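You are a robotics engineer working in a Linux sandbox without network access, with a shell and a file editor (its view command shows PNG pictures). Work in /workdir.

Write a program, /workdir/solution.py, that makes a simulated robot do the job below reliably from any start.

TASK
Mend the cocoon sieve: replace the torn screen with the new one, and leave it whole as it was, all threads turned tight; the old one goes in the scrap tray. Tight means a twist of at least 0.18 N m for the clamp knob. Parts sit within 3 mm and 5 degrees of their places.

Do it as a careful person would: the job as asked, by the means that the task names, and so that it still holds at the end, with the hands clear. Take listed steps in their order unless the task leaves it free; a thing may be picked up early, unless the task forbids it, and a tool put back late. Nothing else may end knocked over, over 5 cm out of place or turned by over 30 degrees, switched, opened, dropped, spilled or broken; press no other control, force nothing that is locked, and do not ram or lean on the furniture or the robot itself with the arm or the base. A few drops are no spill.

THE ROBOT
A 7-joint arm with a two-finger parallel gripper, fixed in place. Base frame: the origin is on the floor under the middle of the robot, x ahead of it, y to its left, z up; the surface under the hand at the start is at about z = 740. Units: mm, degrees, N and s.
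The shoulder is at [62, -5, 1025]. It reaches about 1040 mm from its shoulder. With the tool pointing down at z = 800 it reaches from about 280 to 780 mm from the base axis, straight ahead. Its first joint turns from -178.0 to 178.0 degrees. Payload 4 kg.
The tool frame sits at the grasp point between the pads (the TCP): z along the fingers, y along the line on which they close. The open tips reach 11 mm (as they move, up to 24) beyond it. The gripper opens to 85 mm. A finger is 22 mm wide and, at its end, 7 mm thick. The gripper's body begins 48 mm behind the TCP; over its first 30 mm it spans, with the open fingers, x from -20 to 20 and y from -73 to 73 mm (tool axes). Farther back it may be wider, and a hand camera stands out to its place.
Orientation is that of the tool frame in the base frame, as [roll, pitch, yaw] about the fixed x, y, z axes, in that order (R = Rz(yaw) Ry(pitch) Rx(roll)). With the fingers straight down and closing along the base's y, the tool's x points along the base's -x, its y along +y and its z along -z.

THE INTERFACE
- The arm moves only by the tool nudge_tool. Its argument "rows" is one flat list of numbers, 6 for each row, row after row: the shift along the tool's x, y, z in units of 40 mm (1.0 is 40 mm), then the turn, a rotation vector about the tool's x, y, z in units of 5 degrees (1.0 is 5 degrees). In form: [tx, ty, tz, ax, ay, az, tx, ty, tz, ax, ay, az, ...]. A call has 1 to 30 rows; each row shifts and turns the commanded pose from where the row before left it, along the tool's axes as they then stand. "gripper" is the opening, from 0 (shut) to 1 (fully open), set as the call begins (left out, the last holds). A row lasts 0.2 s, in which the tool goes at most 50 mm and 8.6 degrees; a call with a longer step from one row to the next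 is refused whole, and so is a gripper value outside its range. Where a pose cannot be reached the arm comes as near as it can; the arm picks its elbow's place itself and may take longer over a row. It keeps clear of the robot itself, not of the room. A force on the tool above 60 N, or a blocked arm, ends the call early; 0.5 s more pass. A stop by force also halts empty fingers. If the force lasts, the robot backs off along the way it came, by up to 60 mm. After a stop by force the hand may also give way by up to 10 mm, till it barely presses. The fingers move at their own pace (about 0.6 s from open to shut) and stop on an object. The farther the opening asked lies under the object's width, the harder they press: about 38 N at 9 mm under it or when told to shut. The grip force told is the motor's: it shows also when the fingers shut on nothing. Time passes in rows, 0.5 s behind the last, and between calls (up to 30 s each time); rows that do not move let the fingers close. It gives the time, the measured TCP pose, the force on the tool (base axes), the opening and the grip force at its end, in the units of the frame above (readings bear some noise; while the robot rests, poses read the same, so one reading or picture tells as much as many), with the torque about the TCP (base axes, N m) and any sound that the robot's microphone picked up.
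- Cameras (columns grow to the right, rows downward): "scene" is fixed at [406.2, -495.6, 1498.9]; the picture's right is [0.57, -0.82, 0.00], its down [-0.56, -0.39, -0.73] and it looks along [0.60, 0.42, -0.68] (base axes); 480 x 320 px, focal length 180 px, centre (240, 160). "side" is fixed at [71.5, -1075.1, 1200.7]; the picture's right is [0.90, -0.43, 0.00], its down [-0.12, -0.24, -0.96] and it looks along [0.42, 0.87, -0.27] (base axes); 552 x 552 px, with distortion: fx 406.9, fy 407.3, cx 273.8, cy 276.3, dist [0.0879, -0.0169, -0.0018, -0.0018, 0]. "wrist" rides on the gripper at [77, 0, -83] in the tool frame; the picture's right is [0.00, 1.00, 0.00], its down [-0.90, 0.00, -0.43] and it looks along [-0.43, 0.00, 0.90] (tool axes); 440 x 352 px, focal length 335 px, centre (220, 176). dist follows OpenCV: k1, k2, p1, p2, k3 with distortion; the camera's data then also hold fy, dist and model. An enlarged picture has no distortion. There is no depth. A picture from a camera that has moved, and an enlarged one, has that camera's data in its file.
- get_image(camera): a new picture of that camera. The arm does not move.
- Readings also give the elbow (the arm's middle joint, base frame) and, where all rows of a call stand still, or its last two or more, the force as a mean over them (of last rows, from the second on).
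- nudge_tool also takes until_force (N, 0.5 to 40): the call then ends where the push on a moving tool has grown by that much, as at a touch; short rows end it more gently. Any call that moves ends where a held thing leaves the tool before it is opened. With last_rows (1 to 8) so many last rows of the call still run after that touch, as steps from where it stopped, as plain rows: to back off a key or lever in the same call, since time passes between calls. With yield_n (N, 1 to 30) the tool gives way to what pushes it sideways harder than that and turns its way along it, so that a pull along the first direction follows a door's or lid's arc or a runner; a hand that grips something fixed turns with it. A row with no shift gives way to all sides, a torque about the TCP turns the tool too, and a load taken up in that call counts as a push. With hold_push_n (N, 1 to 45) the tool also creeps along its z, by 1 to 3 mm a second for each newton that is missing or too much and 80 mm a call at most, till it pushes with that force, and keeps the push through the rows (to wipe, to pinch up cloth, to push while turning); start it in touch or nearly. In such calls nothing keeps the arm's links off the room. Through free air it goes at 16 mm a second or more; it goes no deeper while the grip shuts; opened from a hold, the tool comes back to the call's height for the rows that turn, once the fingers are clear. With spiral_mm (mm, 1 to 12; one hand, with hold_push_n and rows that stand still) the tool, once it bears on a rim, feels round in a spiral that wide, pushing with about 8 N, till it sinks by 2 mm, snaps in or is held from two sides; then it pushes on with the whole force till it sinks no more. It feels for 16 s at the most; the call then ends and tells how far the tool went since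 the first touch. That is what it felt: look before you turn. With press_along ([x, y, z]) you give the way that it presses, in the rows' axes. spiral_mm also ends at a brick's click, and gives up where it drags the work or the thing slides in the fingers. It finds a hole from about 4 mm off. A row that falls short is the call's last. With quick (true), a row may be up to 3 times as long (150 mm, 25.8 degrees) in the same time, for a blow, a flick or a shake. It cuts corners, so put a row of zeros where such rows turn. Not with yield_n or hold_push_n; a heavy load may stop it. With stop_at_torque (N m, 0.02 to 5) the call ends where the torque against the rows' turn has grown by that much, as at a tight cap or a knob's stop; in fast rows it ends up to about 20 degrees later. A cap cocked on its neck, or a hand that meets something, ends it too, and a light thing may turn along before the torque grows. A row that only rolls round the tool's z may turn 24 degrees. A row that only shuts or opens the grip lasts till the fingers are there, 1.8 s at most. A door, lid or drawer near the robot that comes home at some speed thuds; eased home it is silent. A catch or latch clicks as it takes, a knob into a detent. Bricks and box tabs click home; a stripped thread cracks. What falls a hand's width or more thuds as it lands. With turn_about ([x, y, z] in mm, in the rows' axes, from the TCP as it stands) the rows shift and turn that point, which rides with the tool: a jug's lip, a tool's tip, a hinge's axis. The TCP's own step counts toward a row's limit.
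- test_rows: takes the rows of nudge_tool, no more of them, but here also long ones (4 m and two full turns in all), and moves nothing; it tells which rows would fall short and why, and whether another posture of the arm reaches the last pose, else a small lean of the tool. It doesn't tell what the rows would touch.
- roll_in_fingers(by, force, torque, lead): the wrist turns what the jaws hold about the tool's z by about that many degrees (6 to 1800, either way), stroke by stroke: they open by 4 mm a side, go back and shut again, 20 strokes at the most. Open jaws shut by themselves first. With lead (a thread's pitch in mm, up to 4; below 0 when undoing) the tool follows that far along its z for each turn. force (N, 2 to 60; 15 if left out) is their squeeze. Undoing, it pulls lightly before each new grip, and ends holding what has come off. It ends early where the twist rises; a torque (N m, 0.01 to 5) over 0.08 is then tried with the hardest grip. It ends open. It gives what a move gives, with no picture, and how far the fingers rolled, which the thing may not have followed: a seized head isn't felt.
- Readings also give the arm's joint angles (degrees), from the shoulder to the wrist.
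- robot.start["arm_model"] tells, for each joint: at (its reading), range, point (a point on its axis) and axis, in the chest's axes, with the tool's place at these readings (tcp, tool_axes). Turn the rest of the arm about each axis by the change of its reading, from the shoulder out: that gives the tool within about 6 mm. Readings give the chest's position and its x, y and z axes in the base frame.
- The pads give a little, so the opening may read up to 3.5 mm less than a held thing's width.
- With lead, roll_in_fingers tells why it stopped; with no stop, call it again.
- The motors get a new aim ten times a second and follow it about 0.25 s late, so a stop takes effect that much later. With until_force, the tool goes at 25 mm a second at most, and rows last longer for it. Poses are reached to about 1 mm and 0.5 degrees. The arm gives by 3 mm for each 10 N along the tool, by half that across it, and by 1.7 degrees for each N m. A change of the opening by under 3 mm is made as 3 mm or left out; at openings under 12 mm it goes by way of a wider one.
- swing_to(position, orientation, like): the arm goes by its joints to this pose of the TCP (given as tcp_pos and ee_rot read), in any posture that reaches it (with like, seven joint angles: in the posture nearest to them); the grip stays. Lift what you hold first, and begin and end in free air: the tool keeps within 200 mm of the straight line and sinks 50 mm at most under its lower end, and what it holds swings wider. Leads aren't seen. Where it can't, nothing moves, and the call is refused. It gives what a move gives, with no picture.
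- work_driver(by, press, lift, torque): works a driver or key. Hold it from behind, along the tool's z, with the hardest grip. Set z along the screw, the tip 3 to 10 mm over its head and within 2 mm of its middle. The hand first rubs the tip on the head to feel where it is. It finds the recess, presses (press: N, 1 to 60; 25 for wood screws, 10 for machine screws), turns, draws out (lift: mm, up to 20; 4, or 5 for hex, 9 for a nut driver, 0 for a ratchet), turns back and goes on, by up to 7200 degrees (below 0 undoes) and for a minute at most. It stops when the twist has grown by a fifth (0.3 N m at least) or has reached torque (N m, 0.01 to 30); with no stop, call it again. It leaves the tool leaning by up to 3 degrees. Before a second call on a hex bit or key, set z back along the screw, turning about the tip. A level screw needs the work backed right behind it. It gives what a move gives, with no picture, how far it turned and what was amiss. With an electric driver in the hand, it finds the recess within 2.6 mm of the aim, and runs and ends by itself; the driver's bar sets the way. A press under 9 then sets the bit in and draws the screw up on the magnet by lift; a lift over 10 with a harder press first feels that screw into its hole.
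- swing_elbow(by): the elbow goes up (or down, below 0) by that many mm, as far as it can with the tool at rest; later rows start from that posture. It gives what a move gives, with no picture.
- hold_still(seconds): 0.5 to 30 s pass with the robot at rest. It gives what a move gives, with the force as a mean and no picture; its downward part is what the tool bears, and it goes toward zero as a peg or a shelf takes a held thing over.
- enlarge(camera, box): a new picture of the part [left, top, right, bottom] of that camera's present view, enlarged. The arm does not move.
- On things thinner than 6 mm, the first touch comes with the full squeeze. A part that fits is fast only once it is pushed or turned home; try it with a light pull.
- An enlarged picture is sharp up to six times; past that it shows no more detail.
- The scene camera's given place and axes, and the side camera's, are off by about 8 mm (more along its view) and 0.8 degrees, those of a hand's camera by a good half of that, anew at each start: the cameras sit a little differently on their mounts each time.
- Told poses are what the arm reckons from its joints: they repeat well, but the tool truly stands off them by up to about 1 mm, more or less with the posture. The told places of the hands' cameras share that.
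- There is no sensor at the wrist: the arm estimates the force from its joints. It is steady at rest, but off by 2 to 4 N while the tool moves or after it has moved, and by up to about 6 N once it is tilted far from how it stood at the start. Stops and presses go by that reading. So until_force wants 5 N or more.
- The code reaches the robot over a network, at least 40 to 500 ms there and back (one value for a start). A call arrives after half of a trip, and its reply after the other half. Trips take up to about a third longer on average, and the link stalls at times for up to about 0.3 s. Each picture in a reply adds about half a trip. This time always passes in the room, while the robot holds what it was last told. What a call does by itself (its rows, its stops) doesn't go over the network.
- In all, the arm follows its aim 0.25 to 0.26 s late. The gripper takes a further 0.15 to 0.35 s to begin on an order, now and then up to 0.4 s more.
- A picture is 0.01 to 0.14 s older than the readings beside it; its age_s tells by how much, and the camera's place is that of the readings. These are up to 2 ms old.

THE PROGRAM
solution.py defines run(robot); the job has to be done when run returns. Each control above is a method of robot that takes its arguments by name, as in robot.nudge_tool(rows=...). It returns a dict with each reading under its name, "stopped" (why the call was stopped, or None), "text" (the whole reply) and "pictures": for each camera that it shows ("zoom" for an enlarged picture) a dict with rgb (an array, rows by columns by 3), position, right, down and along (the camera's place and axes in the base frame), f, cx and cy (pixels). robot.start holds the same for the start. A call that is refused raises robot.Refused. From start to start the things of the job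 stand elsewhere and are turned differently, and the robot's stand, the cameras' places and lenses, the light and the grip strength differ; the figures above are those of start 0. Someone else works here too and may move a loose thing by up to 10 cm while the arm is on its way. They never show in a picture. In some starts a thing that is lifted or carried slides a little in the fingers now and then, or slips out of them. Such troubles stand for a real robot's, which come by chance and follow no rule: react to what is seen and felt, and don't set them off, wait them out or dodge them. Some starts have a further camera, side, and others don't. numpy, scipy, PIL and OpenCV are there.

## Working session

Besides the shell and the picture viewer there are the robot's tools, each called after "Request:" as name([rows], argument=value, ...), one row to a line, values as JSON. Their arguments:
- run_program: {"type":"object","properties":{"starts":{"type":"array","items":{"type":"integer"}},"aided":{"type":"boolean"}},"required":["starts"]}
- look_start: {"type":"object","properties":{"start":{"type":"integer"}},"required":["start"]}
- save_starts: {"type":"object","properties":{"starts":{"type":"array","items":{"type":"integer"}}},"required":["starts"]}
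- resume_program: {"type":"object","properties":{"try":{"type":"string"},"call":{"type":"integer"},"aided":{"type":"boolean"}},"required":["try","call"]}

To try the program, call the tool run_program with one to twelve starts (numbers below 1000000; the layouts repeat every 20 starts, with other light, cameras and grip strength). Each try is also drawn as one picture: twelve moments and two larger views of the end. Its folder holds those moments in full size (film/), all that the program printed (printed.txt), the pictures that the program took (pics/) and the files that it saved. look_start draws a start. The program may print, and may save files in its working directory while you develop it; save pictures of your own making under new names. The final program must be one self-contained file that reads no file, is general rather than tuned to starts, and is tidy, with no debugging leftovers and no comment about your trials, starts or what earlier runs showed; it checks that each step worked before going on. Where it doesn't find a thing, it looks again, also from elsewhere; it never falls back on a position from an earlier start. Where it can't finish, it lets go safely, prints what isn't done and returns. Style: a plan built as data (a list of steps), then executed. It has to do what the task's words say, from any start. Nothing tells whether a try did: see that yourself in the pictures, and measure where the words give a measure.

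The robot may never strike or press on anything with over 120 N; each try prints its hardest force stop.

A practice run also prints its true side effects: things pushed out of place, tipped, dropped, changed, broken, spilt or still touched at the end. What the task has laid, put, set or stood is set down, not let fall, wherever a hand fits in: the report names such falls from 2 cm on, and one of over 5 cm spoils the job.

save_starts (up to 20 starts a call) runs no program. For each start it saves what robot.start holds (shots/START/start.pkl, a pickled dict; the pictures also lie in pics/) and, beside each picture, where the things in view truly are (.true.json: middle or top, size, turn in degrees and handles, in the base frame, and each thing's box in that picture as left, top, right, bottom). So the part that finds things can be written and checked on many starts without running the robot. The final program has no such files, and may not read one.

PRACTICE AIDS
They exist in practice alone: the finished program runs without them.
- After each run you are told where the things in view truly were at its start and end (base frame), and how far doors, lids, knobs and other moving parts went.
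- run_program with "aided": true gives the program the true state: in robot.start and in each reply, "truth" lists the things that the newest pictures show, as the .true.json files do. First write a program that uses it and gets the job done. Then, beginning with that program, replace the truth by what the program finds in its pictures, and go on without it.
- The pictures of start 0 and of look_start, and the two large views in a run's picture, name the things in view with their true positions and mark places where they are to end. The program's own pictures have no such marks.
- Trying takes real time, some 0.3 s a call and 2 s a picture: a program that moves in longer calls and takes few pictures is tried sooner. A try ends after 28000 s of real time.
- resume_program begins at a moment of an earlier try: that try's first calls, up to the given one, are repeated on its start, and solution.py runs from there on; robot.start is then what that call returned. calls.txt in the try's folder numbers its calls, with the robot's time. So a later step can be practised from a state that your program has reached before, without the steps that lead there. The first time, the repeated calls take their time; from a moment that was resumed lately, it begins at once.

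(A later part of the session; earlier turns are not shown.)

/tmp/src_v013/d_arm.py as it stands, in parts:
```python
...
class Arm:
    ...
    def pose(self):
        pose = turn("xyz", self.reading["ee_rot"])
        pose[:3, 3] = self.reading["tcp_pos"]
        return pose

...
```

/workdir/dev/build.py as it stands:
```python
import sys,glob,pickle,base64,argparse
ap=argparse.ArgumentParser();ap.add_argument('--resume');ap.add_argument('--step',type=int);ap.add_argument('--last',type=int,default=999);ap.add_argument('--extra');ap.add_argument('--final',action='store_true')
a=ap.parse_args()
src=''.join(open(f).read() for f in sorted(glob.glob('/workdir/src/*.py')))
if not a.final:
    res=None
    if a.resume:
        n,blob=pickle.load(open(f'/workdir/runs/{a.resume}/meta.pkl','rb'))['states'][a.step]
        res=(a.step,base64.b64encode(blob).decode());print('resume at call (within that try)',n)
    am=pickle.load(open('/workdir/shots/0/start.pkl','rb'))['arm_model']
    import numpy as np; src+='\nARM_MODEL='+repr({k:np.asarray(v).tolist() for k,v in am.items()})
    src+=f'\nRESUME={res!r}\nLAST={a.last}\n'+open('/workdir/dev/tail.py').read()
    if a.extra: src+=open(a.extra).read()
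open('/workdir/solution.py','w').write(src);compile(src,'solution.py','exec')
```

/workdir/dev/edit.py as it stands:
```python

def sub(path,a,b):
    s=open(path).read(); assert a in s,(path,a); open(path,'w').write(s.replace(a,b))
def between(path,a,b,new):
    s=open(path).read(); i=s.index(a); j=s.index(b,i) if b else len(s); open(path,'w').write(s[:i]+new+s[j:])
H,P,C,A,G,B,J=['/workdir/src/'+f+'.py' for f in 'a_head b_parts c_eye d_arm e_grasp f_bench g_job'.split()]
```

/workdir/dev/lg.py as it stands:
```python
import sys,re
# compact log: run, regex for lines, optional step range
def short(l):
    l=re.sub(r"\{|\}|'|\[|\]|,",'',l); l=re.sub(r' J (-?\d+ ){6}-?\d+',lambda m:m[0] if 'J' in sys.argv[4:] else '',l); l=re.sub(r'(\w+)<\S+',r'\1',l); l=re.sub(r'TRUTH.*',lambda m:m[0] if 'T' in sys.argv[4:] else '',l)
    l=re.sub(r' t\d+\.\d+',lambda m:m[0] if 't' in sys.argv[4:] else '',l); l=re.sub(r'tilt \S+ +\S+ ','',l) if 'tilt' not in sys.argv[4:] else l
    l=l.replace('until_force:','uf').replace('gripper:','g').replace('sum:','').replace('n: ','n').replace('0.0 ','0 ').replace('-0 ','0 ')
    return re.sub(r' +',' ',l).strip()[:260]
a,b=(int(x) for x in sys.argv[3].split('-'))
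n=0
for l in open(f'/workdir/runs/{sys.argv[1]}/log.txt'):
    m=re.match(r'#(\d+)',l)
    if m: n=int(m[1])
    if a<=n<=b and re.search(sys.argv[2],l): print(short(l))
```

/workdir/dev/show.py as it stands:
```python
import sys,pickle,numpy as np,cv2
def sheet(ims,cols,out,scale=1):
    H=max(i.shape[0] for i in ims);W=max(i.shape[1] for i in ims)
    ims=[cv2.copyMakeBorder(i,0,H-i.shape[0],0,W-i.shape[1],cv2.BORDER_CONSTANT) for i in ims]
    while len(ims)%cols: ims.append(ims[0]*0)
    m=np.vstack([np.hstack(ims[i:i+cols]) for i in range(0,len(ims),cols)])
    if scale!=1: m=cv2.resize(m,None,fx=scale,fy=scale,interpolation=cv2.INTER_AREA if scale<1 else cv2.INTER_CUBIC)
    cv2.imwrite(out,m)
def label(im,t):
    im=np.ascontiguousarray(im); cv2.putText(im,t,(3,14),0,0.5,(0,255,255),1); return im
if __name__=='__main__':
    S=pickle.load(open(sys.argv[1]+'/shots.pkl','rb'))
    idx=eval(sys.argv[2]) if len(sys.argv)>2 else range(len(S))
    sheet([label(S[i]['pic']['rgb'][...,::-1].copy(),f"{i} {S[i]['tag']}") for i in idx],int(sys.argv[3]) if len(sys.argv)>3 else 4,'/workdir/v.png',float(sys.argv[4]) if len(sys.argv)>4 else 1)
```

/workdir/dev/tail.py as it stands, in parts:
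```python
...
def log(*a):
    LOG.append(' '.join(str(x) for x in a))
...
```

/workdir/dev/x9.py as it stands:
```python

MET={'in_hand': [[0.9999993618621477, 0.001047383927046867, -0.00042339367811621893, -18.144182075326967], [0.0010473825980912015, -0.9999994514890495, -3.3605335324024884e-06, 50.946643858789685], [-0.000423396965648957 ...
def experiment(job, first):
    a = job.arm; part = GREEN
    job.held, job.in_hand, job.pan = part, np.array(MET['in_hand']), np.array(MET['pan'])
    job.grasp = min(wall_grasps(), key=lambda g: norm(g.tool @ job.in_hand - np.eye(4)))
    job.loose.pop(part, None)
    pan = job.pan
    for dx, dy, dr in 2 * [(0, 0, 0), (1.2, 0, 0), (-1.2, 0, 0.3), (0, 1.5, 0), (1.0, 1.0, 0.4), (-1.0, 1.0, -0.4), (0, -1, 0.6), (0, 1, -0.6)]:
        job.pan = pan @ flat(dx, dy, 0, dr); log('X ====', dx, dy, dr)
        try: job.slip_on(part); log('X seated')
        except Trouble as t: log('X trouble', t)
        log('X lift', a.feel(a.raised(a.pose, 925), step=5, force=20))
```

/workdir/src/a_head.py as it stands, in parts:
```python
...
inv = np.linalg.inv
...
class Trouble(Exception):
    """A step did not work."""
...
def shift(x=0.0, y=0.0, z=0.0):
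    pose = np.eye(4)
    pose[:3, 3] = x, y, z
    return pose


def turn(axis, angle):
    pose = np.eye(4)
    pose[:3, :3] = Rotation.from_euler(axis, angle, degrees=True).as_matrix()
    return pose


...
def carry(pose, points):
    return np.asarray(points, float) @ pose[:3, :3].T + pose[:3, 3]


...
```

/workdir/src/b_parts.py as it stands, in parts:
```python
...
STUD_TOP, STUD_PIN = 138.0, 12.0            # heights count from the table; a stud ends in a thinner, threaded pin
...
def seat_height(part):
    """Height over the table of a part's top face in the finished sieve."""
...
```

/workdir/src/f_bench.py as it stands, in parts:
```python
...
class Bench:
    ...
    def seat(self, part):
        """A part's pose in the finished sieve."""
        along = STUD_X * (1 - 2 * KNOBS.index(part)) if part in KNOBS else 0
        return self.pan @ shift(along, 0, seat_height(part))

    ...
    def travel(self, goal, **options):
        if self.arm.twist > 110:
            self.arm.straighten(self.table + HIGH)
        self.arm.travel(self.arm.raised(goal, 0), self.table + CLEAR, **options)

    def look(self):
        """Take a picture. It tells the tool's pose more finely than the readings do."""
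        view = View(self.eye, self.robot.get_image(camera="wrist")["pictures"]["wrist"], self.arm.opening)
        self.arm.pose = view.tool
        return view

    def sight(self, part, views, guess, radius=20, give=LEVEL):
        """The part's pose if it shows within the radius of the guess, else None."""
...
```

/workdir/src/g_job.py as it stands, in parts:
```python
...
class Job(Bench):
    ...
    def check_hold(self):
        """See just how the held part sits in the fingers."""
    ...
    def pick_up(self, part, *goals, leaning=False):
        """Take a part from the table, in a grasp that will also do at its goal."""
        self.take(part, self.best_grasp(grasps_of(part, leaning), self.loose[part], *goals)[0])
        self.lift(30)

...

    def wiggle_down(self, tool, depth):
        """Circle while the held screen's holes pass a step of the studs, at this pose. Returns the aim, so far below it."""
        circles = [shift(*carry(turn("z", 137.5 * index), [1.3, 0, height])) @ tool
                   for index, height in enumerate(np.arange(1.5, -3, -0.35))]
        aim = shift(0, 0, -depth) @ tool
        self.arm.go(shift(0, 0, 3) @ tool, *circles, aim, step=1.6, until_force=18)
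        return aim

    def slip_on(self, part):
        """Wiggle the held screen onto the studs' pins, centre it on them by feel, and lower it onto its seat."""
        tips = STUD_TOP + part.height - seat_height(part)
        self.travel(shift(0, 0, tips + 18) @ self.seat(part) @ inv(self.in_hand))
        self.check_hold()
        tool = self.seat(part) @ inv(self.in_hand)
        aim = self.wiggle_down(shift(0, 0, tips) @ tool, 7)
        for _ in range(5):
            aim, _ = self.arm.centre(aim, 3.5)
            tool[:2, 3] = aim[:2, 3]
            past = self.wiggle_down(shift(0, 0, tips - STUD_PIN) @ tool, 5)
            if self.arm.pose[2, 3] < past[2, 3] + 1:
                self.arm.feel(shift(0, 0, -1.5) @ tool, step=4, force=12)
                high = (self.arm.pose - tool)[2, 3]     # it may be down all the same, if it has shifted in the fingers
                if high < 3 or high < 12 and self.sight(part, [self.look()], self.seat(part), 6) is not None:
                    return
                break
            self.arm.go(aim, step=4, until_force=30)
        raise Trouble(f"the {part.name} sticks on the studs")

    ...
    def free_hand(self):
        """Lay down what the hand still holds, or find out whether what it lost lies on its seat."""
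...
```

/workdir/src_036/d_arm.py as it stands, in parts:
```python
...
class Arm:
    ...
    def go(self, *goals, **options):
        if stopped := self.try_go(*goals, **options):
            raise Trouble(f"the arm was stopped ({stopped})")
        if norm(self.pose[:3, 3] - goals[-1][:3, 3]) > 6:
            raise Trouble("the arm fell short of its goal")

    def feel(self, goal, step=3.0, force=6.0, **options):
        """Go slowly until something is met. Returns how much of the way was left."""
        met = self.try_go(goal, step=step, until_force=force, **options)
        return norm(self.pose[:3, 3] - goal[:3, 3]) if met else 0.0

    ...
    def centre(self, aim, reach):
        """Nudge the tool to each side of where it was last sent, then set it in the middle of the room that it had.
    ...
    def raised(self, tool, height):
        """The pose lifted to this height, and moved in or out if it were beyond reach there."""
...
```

```bash
cd /workdir && python3 dev/lg.py 037_start93 '.' 22-28 T tilt | cut -c1-200; python3 dev/pics.py 2 1.6 037_start93:1,2
```

```text
#22 wiggle_down uf 18 n30 0.9 -0.3 9.6 -0.2 0.2 -0.1 320.9 104.4 894.9 179.7 0.6 41.6 F -4.0 -1.0 -0.5 M 0.1 -0.14 -0.18 w 8.0
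err 0.24 -0.05 0.99 -0.57 0.19 -0.
#23 slip_on uf 12 n15 0.2 -0.4 57.5 0.3 0.5 0 321.1 104.8 884.3 179.3 0.1 41.7 F -1.0 -2.3 1.9 M 0.19 0.07 -0.16 w 8.0 STOP stopped in row 6: the force on the tool changed by as much as was asked; the
err 0.44 0.35 46.89 -0.54 -0.45 0.1
!!!! TROUBLE the green screen sticks on the studs
X trouble the green screen sticks on the studs
#24 uf 20 n9 -0.1 0.5 -40.7 0 0 0 321.1 104.4 923.9 179.9 -0.3 41.9 F -1.1 -1.3 -0.9 M 0.2 -0.03 -0.13 w 8.0
X lift 0.0
X ==== -1.2 0 0.3
#25 travel n1 -1.6 -1.4 -5.0 0.1 -0.4 0 319.4 104.5 929.0 179.9 0.2 41.9 F -0.2 -0.9 -0.1 M 0.12 0.12 0.08 w 8.0
err 0.44 0.16 0.09 -0.16 0.02 -0.
#26 pic2 look TRUTH green screen 340 54.0 909.0 -138.0 6
fit green screen 340.03 54.94 912.47 yaw 41.78 tilt -0.16 0.11 q 0.98
fit green screen 339.92 54.85 911.78 yaw 41.79 tilt -0.16 0.13 q 0.95
!!!! TROUBLE the green screen has slid in the fingers
X trouble the green screen has slid in the fingers
#27 uf 20 n1 0 0 0 0 0 0 319.4 104.4 928.7 179.9 0.2 41.9 F -0.1 -1.0 -0.4 M 0.13 0.15 0.02 w 8.0
X lift 0.0
X ==== 0 1.5 0
#28 travel n1 1.1 -1.6 -0.2 0.1 0.1 0.3 319.2 105.9 928.3 -180 0.2 41.4 F -2.1 -2.5 -1.6 M 0.18 -0.3 -0.04 w 8.0
err 0.08 -0.46 -0.61 -0.08 0.09 -0.2
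```

View /workdir/v.png

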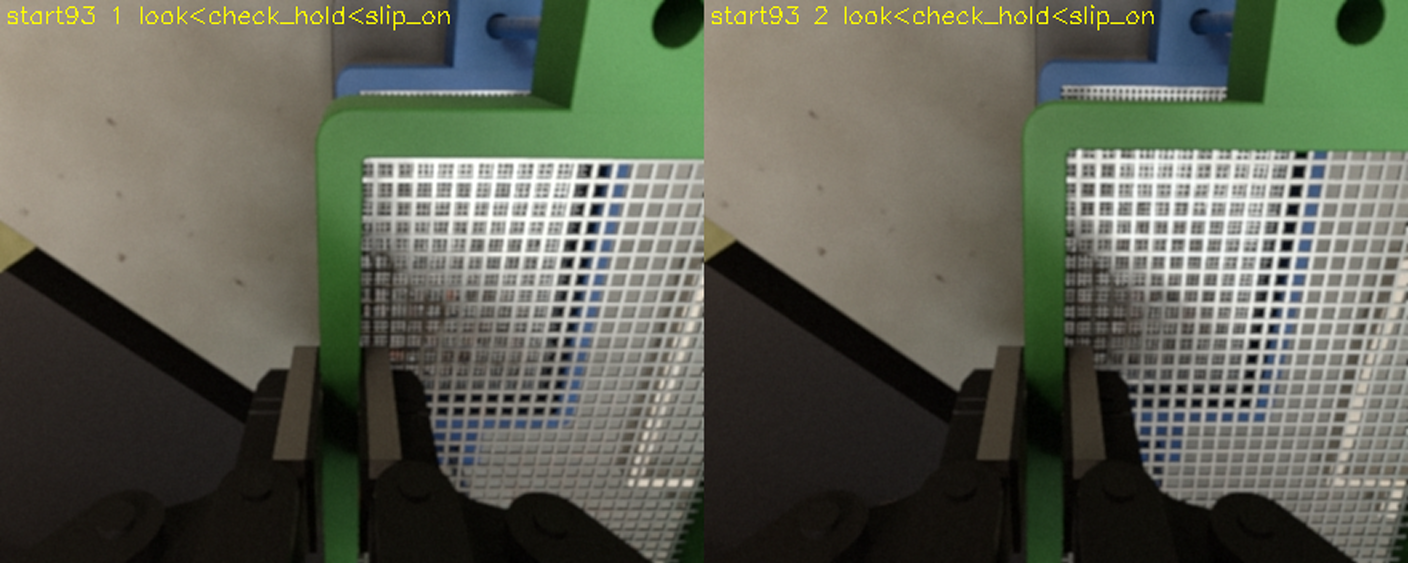

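```bash
cd /workdir && cat > /tmp/e.py <<'E'
exec(open('dev/edit.py').read())
between(J,"    def wiggle_down(self","    def slip_on",'''    def wiggle_down(self, tool, reach, depth):
        """Sink in strokes to all sides through the pose at which a screen meets a step of the studs. Returns the aim."""
        strokes = [shift(*carry(turn("z", 157.5 * index), [reach, 0, height])) @ tool
                   for index, height in enumerate(np.arange(1.0, -3.3, -0.35))]
        aim = shift(0, 0, -depth) @ tool
        self.arm.go(shift(0, 0, 3) @ tool, *strokes, aim, step=1.6, until_force=18)
        return aim

''')
sub(J,"self.wiggle_down(shift(0, 0, tips) @ tool, 7)","self.wiggle_down(shift(0, 0, tips) @ tool, 1.4, 7)")
sub(J,"self.wiggle_down(shift(0, 0, tips - STUD_PIN) @ tool, 5)","self.wiggle_down(shift(0, 0, tips - STUD_PIN) @ tool, 2.8, 5)")
sub('dev/x9.py',"        except Trouble as t: log('X trouble', t)\n        log('X lift', a.feel(a.raised(a.pose, 925), step=5, force=20))",
"""        except Trouble as t:
            log('X trouble', t); job.pan = pan; job.free_hand(); job.pick_up(part, job.seat(part)); continue
        log('X lift', a.feel(a.raised(a.pose, 925), step=5, force=20))""")
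E
python3 /tmp/e.py; python3 dev/build.py --extra dev/x9.py --resume 036_start93 --step 12
```

```text
resume at call (within that try) 166
```

Request:
resume_program(try="036_start93", call=176, aided=true)

```text
start 93: the program ran to its end; ended at 1399 s after 222 calls; force stops 0; side effects: sv medium is still touched; picture: runs/038_start93/film.png
truly, at the start (base frame, mm): sieve pan middle [339.0, 55.0, 809.0], turned -139.0 degrees; new screen middle [699.0, -376.0, 751.0], turned -93.0 degrees; green screen middle [339.0, 55.0, 817.0], turned -139.0 degrees; yellow screen middle [339.0, 55.0, 839.0], turned -139.0 degrees; clamp frame middle [339.0, 55.0, 858.0], turned -139.0 degrees; clamp knob middle [410.0, 116.0, 873.0], turned -139.0 degrees; clamp knob middle [269.0, -5.0, 873.0], turned -139.0 degrees; torn screen middle [339.0, 55.0, 795.0], turned -139.0 degrees; scrap tray top [614.0, -7.0, 744.0], turned -82.0 degrees
truly, at the end (base frame, mm): sieve pan middle [340.0, 55.0, 809.0], turned -138.0 degrees; new screen middle [340.0, 55.0, 795.0], turned -138.0 degrees; green screen middle [340.0, 55.0, 903.0], turned -138.0 degrees; yellow screen middle [522.0, 229.0, 751.0], turned -154.0 degrees; clamp frame middle [390.0, -144.0, 748.0], turned -139.0 degrees; clamp knob middle [354.0, 252.0, 747.0], turned 38.0 degrees; clamp knob middle [246.0, -215.0, 747.0], turned 13.0 degrees; torn screen middle [615.0, -7.0, 755.0], turned 98.0 degrees; scrap tray top [614.0, -7.0, 744.0], turned -82.0 degrees; scrap tray middle [614.0, -7.0, 757.0], turned -82.0 degrees
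```

```bash
cd /workdir; cat > dev/xs.py <<'E'
import sys,re
L=open(f'/workdir/runs/{sys.argv[1]}/log.txt').read().split('\n'); o=''
for i,l in enumerate(L):
    if l.startswith('X ===='): print(o); o=l[7:].ljust(16)
    elif l.startswith('X'): o+=' |'+l[2:40]
    elif 'check_hold slid' in l: o+=' z'+l.split()[2:][2:4][0].strip('[')+'/'+re.findall(r'-?\d+\.\d*',l)[2]
    elif l.strip().startswith('centre'): o+=' c'+re.sub(r' +',' ',l.split('play')[0][12:])
    elif l.strip().startswith('err') and 'wiggle' in L[i-1]:
        e=[float(x) for x in re.findall(r'-?\d+\.\d*',l)]; o+=' w%.1f/%.1f'%(e[2],(e[3]**2+e[4]**2)**.5)+('S' if 'STOP' in L[i-1] else '')
    elif 'Error' in l: o+=l
print(o)
E
python3 dev/xs.py 038_start93
```

```text
0 0 0            z-0.25/-0.25 w0.3/0.3 c [-0.39 0.39]  w-0.5/0.2 |seated |lift 0.0
1.2 0 0          z-0.25/-0.25 w0.2/0.3 c [-1.77 0.27]  w0.0/0.3 |seated |lift 0.0
-1.2 0 0.3       z-0.24/-0.24 w0.3/0.1 c [0.67 0.48]  w0.3/0.2 |seated |lift 0.0
0 1.5 0          z-0.38/-0.38 w0.1/0.2 c [-0.34 1.31]  w0.4/0.1 |seated |lift 0.0
1.0 1.0 0.4      z-0.44/-0.44 w-0.0/0.1 c [-1.21 0.92]  w-0.8/0.2 |seated |lift 0.0
-1.0 1.0 -0.4    z-0.21/-0.21 w0.0/0.4 c [0.01 0.46]  w-0.6/0.1 |seated |lift 0.0
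0 -1 0.6         z-0.29/-0.29 w1.8/0.7 c [-0.02 0.51]  w0.5/0.2 |trouble the green screen sticks on the
0 1 -0.6         z-0.28/-0.28 w-0.5/0.1 c [-0.83 0.65]  w0.5/0.0 |seated |lift 0.0
0 0 0            z-0.27/-0.27 w0.2/0.2 c [-0.62 0.23]  w0.0/0.2 |seated |lift 0.0
1.2 0 0          z-0.5/-0.5 w-0.4/0.4 c [-1.54 0.5 ]  w0.6/0.1 |seated |lift 0.0
-1.2 0 0.3       z-0.65/-0.65 w-0.5/0.4 c [0.5 0.2]  w-0.6/0.2 |seated |lift 0.0
0 1.5 0          z-0.56/-0.56 w-0.1/0.4 c [-0.72 1.18]  w0.2/0.2 |seated |lift 0.0
1.0 1.0 0.4      z-0.59/-0.59 w-0.4/0.1 c [-1.27 0.59]  w0.7/0.2 |seated |lift 0.0
-1.0 1.0 -0.4    z-0.63/-0.63 w0.0/0.2 c [0.06 0.45]  w-0.2/0.2 |seated |lift 0.0
0 -1 0.6         z-0.74/-0.74 w-0.7/0.3 c [-0.32 -0.35]  w0.3/0.4 |seated |lift 0.0
0 1 -0.6         z-0.74/-0.74 w0.0/0.0 c [-0.71 0.62]  w0.1/0.0 |seated |lift 0.0
```

```bash
cd /workdir && cat > /tmp/e.py <<'E'
exec(open('dev/edit.py').read())
between(J,"    def wiggle_down(self","    def take_off",'''    def wiggle_down(self, tool, depth):
        """Sink in strokes to all sides through the pose at which a screen meets a step of the studs. Returns the aim."""
        strokes = [shift(*carry(turn("z", 157.5 * index), [2.5, 0, height])) @ tool
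                   for index, height in enumerate(np.arange(1.0, -3.3, -0.35))]
        aim = shift(0, 0, -depth) @ tool
        for _ in range(3):
            self.arm.go(shift(0, 0, 3) @ tool, *strokes, aim, step=1.6, until_force=20)
            if self.arm.pose[2, 3] < aim[2, 3] + 1:
                return aim
        raise Trouble(f"the {self.held.name} does not go onto the studs")

    def slip_on(self, part):
        """Wiggle the held screen onto the studs' pins, centre it on them by feel, and lower it onto its seat."""
        tips = STUD_TOP + part.height - seat_height(part)
        self.travel(shift(0, 0, tips + 18) @ self.seat(part) @ inv(self.in_hand))
        self.check_hold()
        tool = self.seat(part) @ inv(self.in_hand)
        middle, _ = self.arm.centre(self.wiggle_down(shift(0, 0, tips) @ tool, 7), 3.5)
        tool[:2, 3] = middle[:2, 3]
        self.wiggle_down(shift(0, 0, tips - STUD_PIN) @ tool, 5)
        self.arm.feel(shift(0, 0, -1.5) @ tool, step=4, force=12)
        high = (self.arm.pose - tool)[2, 3]     # it may be down all the same, if it has shifted in the fingers
        if high > 12 or high > 3 and self.sight(part, [self.look()], self.seat(part), 6) is None:
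            raise Trouble(f"the {part.name} sticks on the studs")

''')
E
python3 /tmp/e.py; python3 dev/build.py
```

```text
(no output)
```

Request:
run_program(starts=[88,92,93,95,96,97,98,99], aided=true)

```text
start 88: the program ran to its end; ended at 1723 s after 425 calls; force stops 0; side effects: none; picture: runs/039_start88/film.png
truly, at the start (base frame, mm): sieve pan middle [495.0, -49.0, 809.0], turned 167.0 degrees; new screen middle [741.0, -483.0, 751.0], turned -90.0 degrees; green screen middle [495.0, -49.0, 817.0], turned 167.0 degrees; yellow screen middle [495.0, -49.0, 839.0], turned 167.0 degrees; clamp frame middle [495.0, -49.0, 858.0], turned 167.0 degrees; clamp knob middle [586.0, -70.0, 873.0], turned 167.0 degrees; clamp knob middle [404.0, -28.0, 873.0], turned 167.0 degrees; torn screen middle [495.0, -49.0, 795.0], turned 167.0 degrees; scrap tray top [745.0, -84.0, 744.0], turned -102.0 degrees; scrap tray middle [745.0, -84.0, 757.0], turned -102.0 degrees
truly, at the end (base frame, mm): sieve pan middle [494.0, -48.0, 809.0], turned 167.0 degrees; new screen middle [495.0, -48.0, 795.0], turned 166.0 degrees; green screen middle [495.0, -48.0, 817.0], turned 166.0 degrees; yellow screen middle [495.0, -47.0, 839.0], turned 167.0 degrees; clamp frame middle [494.0, -48.0, 858.0], turned 167.0 degrees; clamp knob middle [585.0, -69.0, 873.0], turned -135.0 degrees; clamp knob middle [404.0, -26.0, 873.0], turned 29.0 degrees; torn screen middle [745.0, -85.0, 755.0], turned -102.0 degrees; scrap tray top [745.0, -84.0, 744.0], turned -102.0 degrees; scrap tray middle [745.0, -84.0, 757.0], turned -102.0 degrees
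DONE

start 92: the program ran to its end; ended at 1508 s after 402 calls; force stops 0; side effects: none; picture: runs/039_start92/film.png
truly, at the start (base frame, mm): sieve pan middle [366.0, -66.0, 809.0], turned -129.0 degrees; new screen middle [706.0, -408.0, 751.0], turned -91.0 degrees; green screen middle [366.0, -66.0, 817.0], turned -129.0 degrees; yellow screen middle [366.0, -66.0, 839.0], turned -129.0 degrees; clamp frame middle [366.0, -66.0, 858.0], turned -129.0 degrees; clamp knob middle [424.0, 7.0, 873.0], turned -129.0 degrees; clamp knob middle [307.0, -138.0, 873.0], turned -129.0 degrees; torn screen middle [366.0, -66.0, 795.0], turned -129.0 degrees; scrap tray top [645.0, -67.0, 744.0], turned -64.0 degrees; scrap tray middle [645.0, -67.0, 757.0], turned -64.0 degrees
truly, at the end (base frame, mm): sieve pan middle [366.0, -66.0, 809.0], turned -129.0 degrees; new screen middle [365.0, -67.0, 795.0], turned -129.0 degrees; green screen middle [366.0, -66.0, 817.0], turned -129.0 degrees; yellow screen middle [366.0, -65.0, 839.0], turned -129.0 degrees; clamp frame middle [365.0, -66.0, 858.0], turned -129.0 degrees; clamp knob middle [424.0, 7.0, 873.0], turned 46.0 degrees; clamp knob middle [308.0, -138.0, 873.0], turned 111.0 degrees; torn screen middle [644.0, -67.0, 755.0], turned 115.0 degrees; scrap tray top [645.0, -67.0, 744.0], turned -64.0 degrees
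Trouble: the fingers met something on the way to the clamp frame.
DONE

start 93: the program ran to its end; ended at 1518 s after 393 calls; force stops 0; side effects: none; picture: runs/039_start93/film.png
truly, at the start (base frame, mm): sieve pan middle [339.0, 55.0, 809.0], turned -139.0 degrees; new screen middle [699.0, -376.0, 751.0], turned -93.0 degrees; green screen middle [339.0, 55.0, 817.0], turned -139.0 degrees; yellow screen middle [339.0, 55.0, 839.0], turned -139.0 degrees; clamp frame middle [339.0, 55.0, 858.0], turned -139.0 degrees; clamp knob middle [410.0, 116.0, 873.0], turned -139.0 degrees; clamp knob middle [269.0, -5.0, 873.0], turned -139.0 degrees; torn screen middle [339.0, 55.0, 795.0], turned -139.0 degrees; scrap tray top [614.0, -7.0, 744.0], turned -82.0 degrees
truly, at the end (base frame, mm): sieve pan middle [340.0, 56.0, 809.0], turned -139.0 degrees; new screen middle [341.0, 56.0, 795.0], turned -139.0 degrees; green screen middle [340.0, 56.0, 817.0], turned -139.0 degrees; yellow screen middle [341.0, 56.0, 839.0], turned -139.0 degrees; clamp frame middle [340.0, 56.0, 858.0], turned -139.0 degrees; clamp knob middle [410.0, 117.0, 873.0], turned 89.0 degrees; clamp knob middle [270.0, -5.0, 873.0], turned 116.0 degrees; torn screen middle [615.0, -7.0, 755.0], turned 98.0 degrees; scrap tray top [614.0, -7.0, 744.0], turned -82.0 degrees
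DONE

start 95: the program ran to its end; ended at 1485 s after 408 calls; force stops 0; side effects: none; picture: runs/039_start95/film.png
truly, at the start (base frame, mm): sieve pan middle [646.0, -199.0, 809.0], turned 173.0 degrees; new screen middle [728.0, -447.0, 751.0], turned -94.0 degrees; green screen middle [646.0, -199.0, 817.0], turned 173.0 degrees; yellow screen middle [646.0, -199.0, 839.0], turned 173.0 degrees; clamp frame middle [646.0, -199.0, 858.0], turned 173.0 degrees; clamp knob middle [738.0, -210.0, 873.0], turned 173.0 degrees; clamp knob middle [553.0, -188.0, 873.0], turned 173.0 degrees; torn screen middle [646.0, -199.0, 795.0], turned 173.0 degrees; scrap tray top [697.0, 100.0, 744.0], turned -91.0 degrees
truly, at the end (base frame, mm): sieve pan middle [646.0, -198.0, 809.0], turned 172.0 degrees; new screen middle [646.0, -199.0, 795.0], turned 172.0 degrees; green screen middle [646.0, -199.0, 817.0], turned 172.0 degrees; yellow screen middle [646.0, -198.0, 839.0], turned 172.0 degrees; clamp frame middle [645.0, -198.0, 858.0], turned 172.0 degrees; clamp knob middle [738.0, -210.0, 873.0], turned -100.0 degrees; clamp knob middle [554.0, -186.0, 873.0], turned -138.0 degrees; torn screen middle [698.0, 101.0, 755.0], turned -92.0 degrees; scrap tray top [697.0, 100.0, 744.0], turned -91.0 degrees; scrap tray middle [697.0, 100.0, 757.0], turned -91.0 degrees; aerator leaflet middle [939.0, 35.0, 873.0], turned -90.0 degrees
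DONE

start 96: the program ran to its end; ended at 1394 s after 518 calls; force stops 0; side effects: none; picture: runs/039_start96/film.png
truly, at the start (base frame, mm): sieve pan middle [664.0, -136.0, 809.0], turned 166.0 degrees; new screen middle [757.0, -390.0, 751.0], turned -83.0 degrees; green screen middle [664.0, -136.0, 817.0], turned 166.0 degrees; yellow screen middle [664.0, -136.0, 839.0], turned 166.0 degrees; clamp frame middle [664.0, -136.0, 858.0], turned 166.0 degrees; clamp knob middle [754.0, -158.0, 873.0], turned 166.0 degrees; clamp knob middle [574.0, -114.0, 873.0], turned 166.0 degrees; torn screen middle [664.0, -136.0, 795.0], turned 166.0 degrees; scrap tray top [712.0, 170.0, 744.0], turned -103.0 degrees; scrap tray middle [712.0, 170.0, 757.0], turned -103.0 degrees
truly, at the end (base frame, mm): sieve pan middle [620.0, -126.0, 809.0], turned 166.0 degrees; new screen middle [621.0, -126.0, 795.0], turned 166.0 degrees; green screen middle [636.0, -104.0, 817.0], turned 166.0 degrees; yellow screen middle [634.0, -105.0, 839.0], turned 166.0 degrees; clamp frame middle [635.0, -105.0, 858.0], turned 166.0 degrees; clamp knob middle [618.0, -286.0, 747.0], turned 95.0 degrees; clamp knob middle [450.0, -145.0, 747.0], turned 128.0 degrees; torn screen middle [713.0, 168.0, 755.0], turned -103.0 degrees; scrap tray top [712.0, 170.0, 744.0], turned -103.0 degrees; cocoon sieve leaflet middle [958.0, -381.0, 873.0], turned -91.0 degrees
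Trouble: the green screen sticks on the studs.
Trouble: the first clamp knob does not go onto its stud.
Trouble: the first clamp knob does not go onto its stud.
Trouble: the first clamp knob does not go onto its stud.
Trouble: the fingers missed the first clamp knob.
Trouble: the first clamp knob does not go onto its stud.
Trouble: the first clamp knob does not go onto its stud.
FAILED Trouble('gave up at step 15')

start 97: the program ran to its end; ended at 1506 s after 428 calls; force stops 0; side effects: none; picture: runs/039_start97/film.png
truly, at the start (base frame, mm): sieve pan middle [549.0, -152.0, 809.0], turned -169.0 degrees; new screen middle [741.0, -402.0, 751.0], turned -96.0 degrees; green screen middle [549.0, -152.0, 817.0], turned -169.0 degrees; yellow screen middle [549.0, -152.0, 839.0], turned -169.0 degrees; clamp frame middle [549.0, -152.0, 858.0], turned -169.0 degrees; clamp knob middle [640.0, -135.0, 873.0], turned -169.0 degrees; clamp knob middle [457.0, -169.0, 873.0], turned -169.0 degrees; torn screen middle [549.0, -152.0, 795.0], turned -169.0 degrees; scrap tray top [695.0, 110.0, 744.0], turned -72.0 degrees
truly, at the end (base frame, mm): sieve pan middle [549.0, -151.0, 809.0], turned -170.0 degrees; new screen middle [548.0, -152.0, 795.0], turned -170.0 degrees; green screen middle [549.0, -151.0, 817.0], turned -170.0 degrees; yellow screen middle [550.0, -151.0, 839.0], turned -170.0 degrees; clamp frame middle [548.0, -151.0, 858.0], turned -170.0 degrees; clamp knob middle [640.0, -135.0, 873.0], turned -113.0 degrees; clamp knob middle [457.0, -168.0, 873.0], turned -117.0 degrees; torn screen middle [696.0, 109.0, 755.0], turned -72.0 degrees; scrap tray top [695.0, 110.0, 744.0], turned -72.0 degrees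; scrap tray middle [695.0, 110.0, 757.0], turned -72.0 degrees
DONE

start 98: the program ran to its end; ended at 1499 s after 399 calls; force stops 0; side effects: none; picture: runs/039_start98/film.png
truly, at the start (base frame, mm): sieve pan middle [386.0, -256.0, 809.0], turned -128.0 degrees; new screen middle [718.0, -476.0, 751.0], turned -83.0 degrees; green screen middle [386.0, -256.0, 817.0], turned -128.0 degrees; yellow screen middle [386.0, -256.0, 839.0], turned -128.0 degrees; clamp frame middle [386.0, -256.0, 858.0], turned -128.0 degrees; clamp knob middle [443.0, -182.0, 873.0], turned -128.0 degrees; clamp knob middle [329.0, -330.0, 873.0], turned -128.0 degrees; torn screen middle [386.0, -256.0, 795.0], turned -128.0 degrees; scrap tray top [686.0, 3.0, 744.0], turned -106.0 degrees; scrap tray middle [686.0, 3.0, 757.0], turned -106.0 degrees
truly, at the end (base frame, mm): sieve pan middle [385.0, -255.0, 809.0], turned -128.0 degrees; new screen middle [385.0, -255.0, 795.0], turned -128.0 degrees; green screen middle [385.0, -256.0, 817.0], turned -128.0 degrees; yellow screen middle [386.0, -255.0, 839.0], turned -128.0 degrees; clamp frame middle [385.0, -256.0, 858.0], turned -128.0 degrees; clamp knob middle [442.0, -182.0, 873.0], turned -88.0 degrees; clamp knob middle [328.0, -329.0, 873.0], turned -117.0 degrees; torn screen middle [686.0, 2.0, 755.0], turned -106.0 degrees; scrap tray top [686.0, 3.0, 744.0], turned -106.0 degrees; scrap tray middle [686.0, 3.0, 757.0], turned -106.0 degrees
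Trouble: the fingers met something on the way to the clamp frame.
DONE

start 99: the program ran to its end; ended at 1455 s after 403 calls; force stops 0; side effects: none; picture: runs/039_start99/film.png
truly, at the start (base frame, mm): sieve pan middle [442.0, -45.0, 809.0], turned -134.0 degrees; new screen middle [791.0, -476.0, 751.0], turned -94.0 degrees; green screen middle [442.0, -45.0, 817.0], turned -134.0 degrees; yellow screen middle [442.0, -45.0, 839.0], turned -134.0 degrees; clamp frame middle [442.0, -45.0, 858.0], turned -134.0 degrees; clamp knob middle [506.0, 22.0, 873.0], turned -134.0 degrees; clamp knob middle [378.0, -113.0, 873.0], turned -134.0 degrees; torn screen middle [442.0, -45.0, 795.0], turned -134.0 degrees; scrap tray top [718.0, 50.0, 744.0], turned -98.0 degrees
truly, at the end (base frame, mm): sieve pan middle [443.0, -45.0, 809.0], turned -133.0 degrees; new screen middle [443.0, -44.0, 795.0], turned -133.0 degrees; green screen middle [443.0, -45.0, 817.0], turned -133.0 degrees; yellow screen middle [443.0, -45.0, 839.0], turned -133.0 degrees; clamp frame middle [443.0, -45.0, 858.0], turned -133.0 degrees; clamp knob middle [506.0, 23.0, 873.0], turned -76.0 degrees; clamp knob middle [379.0, -113.0, 873.0], turned 120.0 degrees; torn screen middle [718.0, 50.0, 755.0], turned -99.0 degrees; scrap tray top [718.0, 50.0, 744.0], turned -98.0 degrees
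DONE
```

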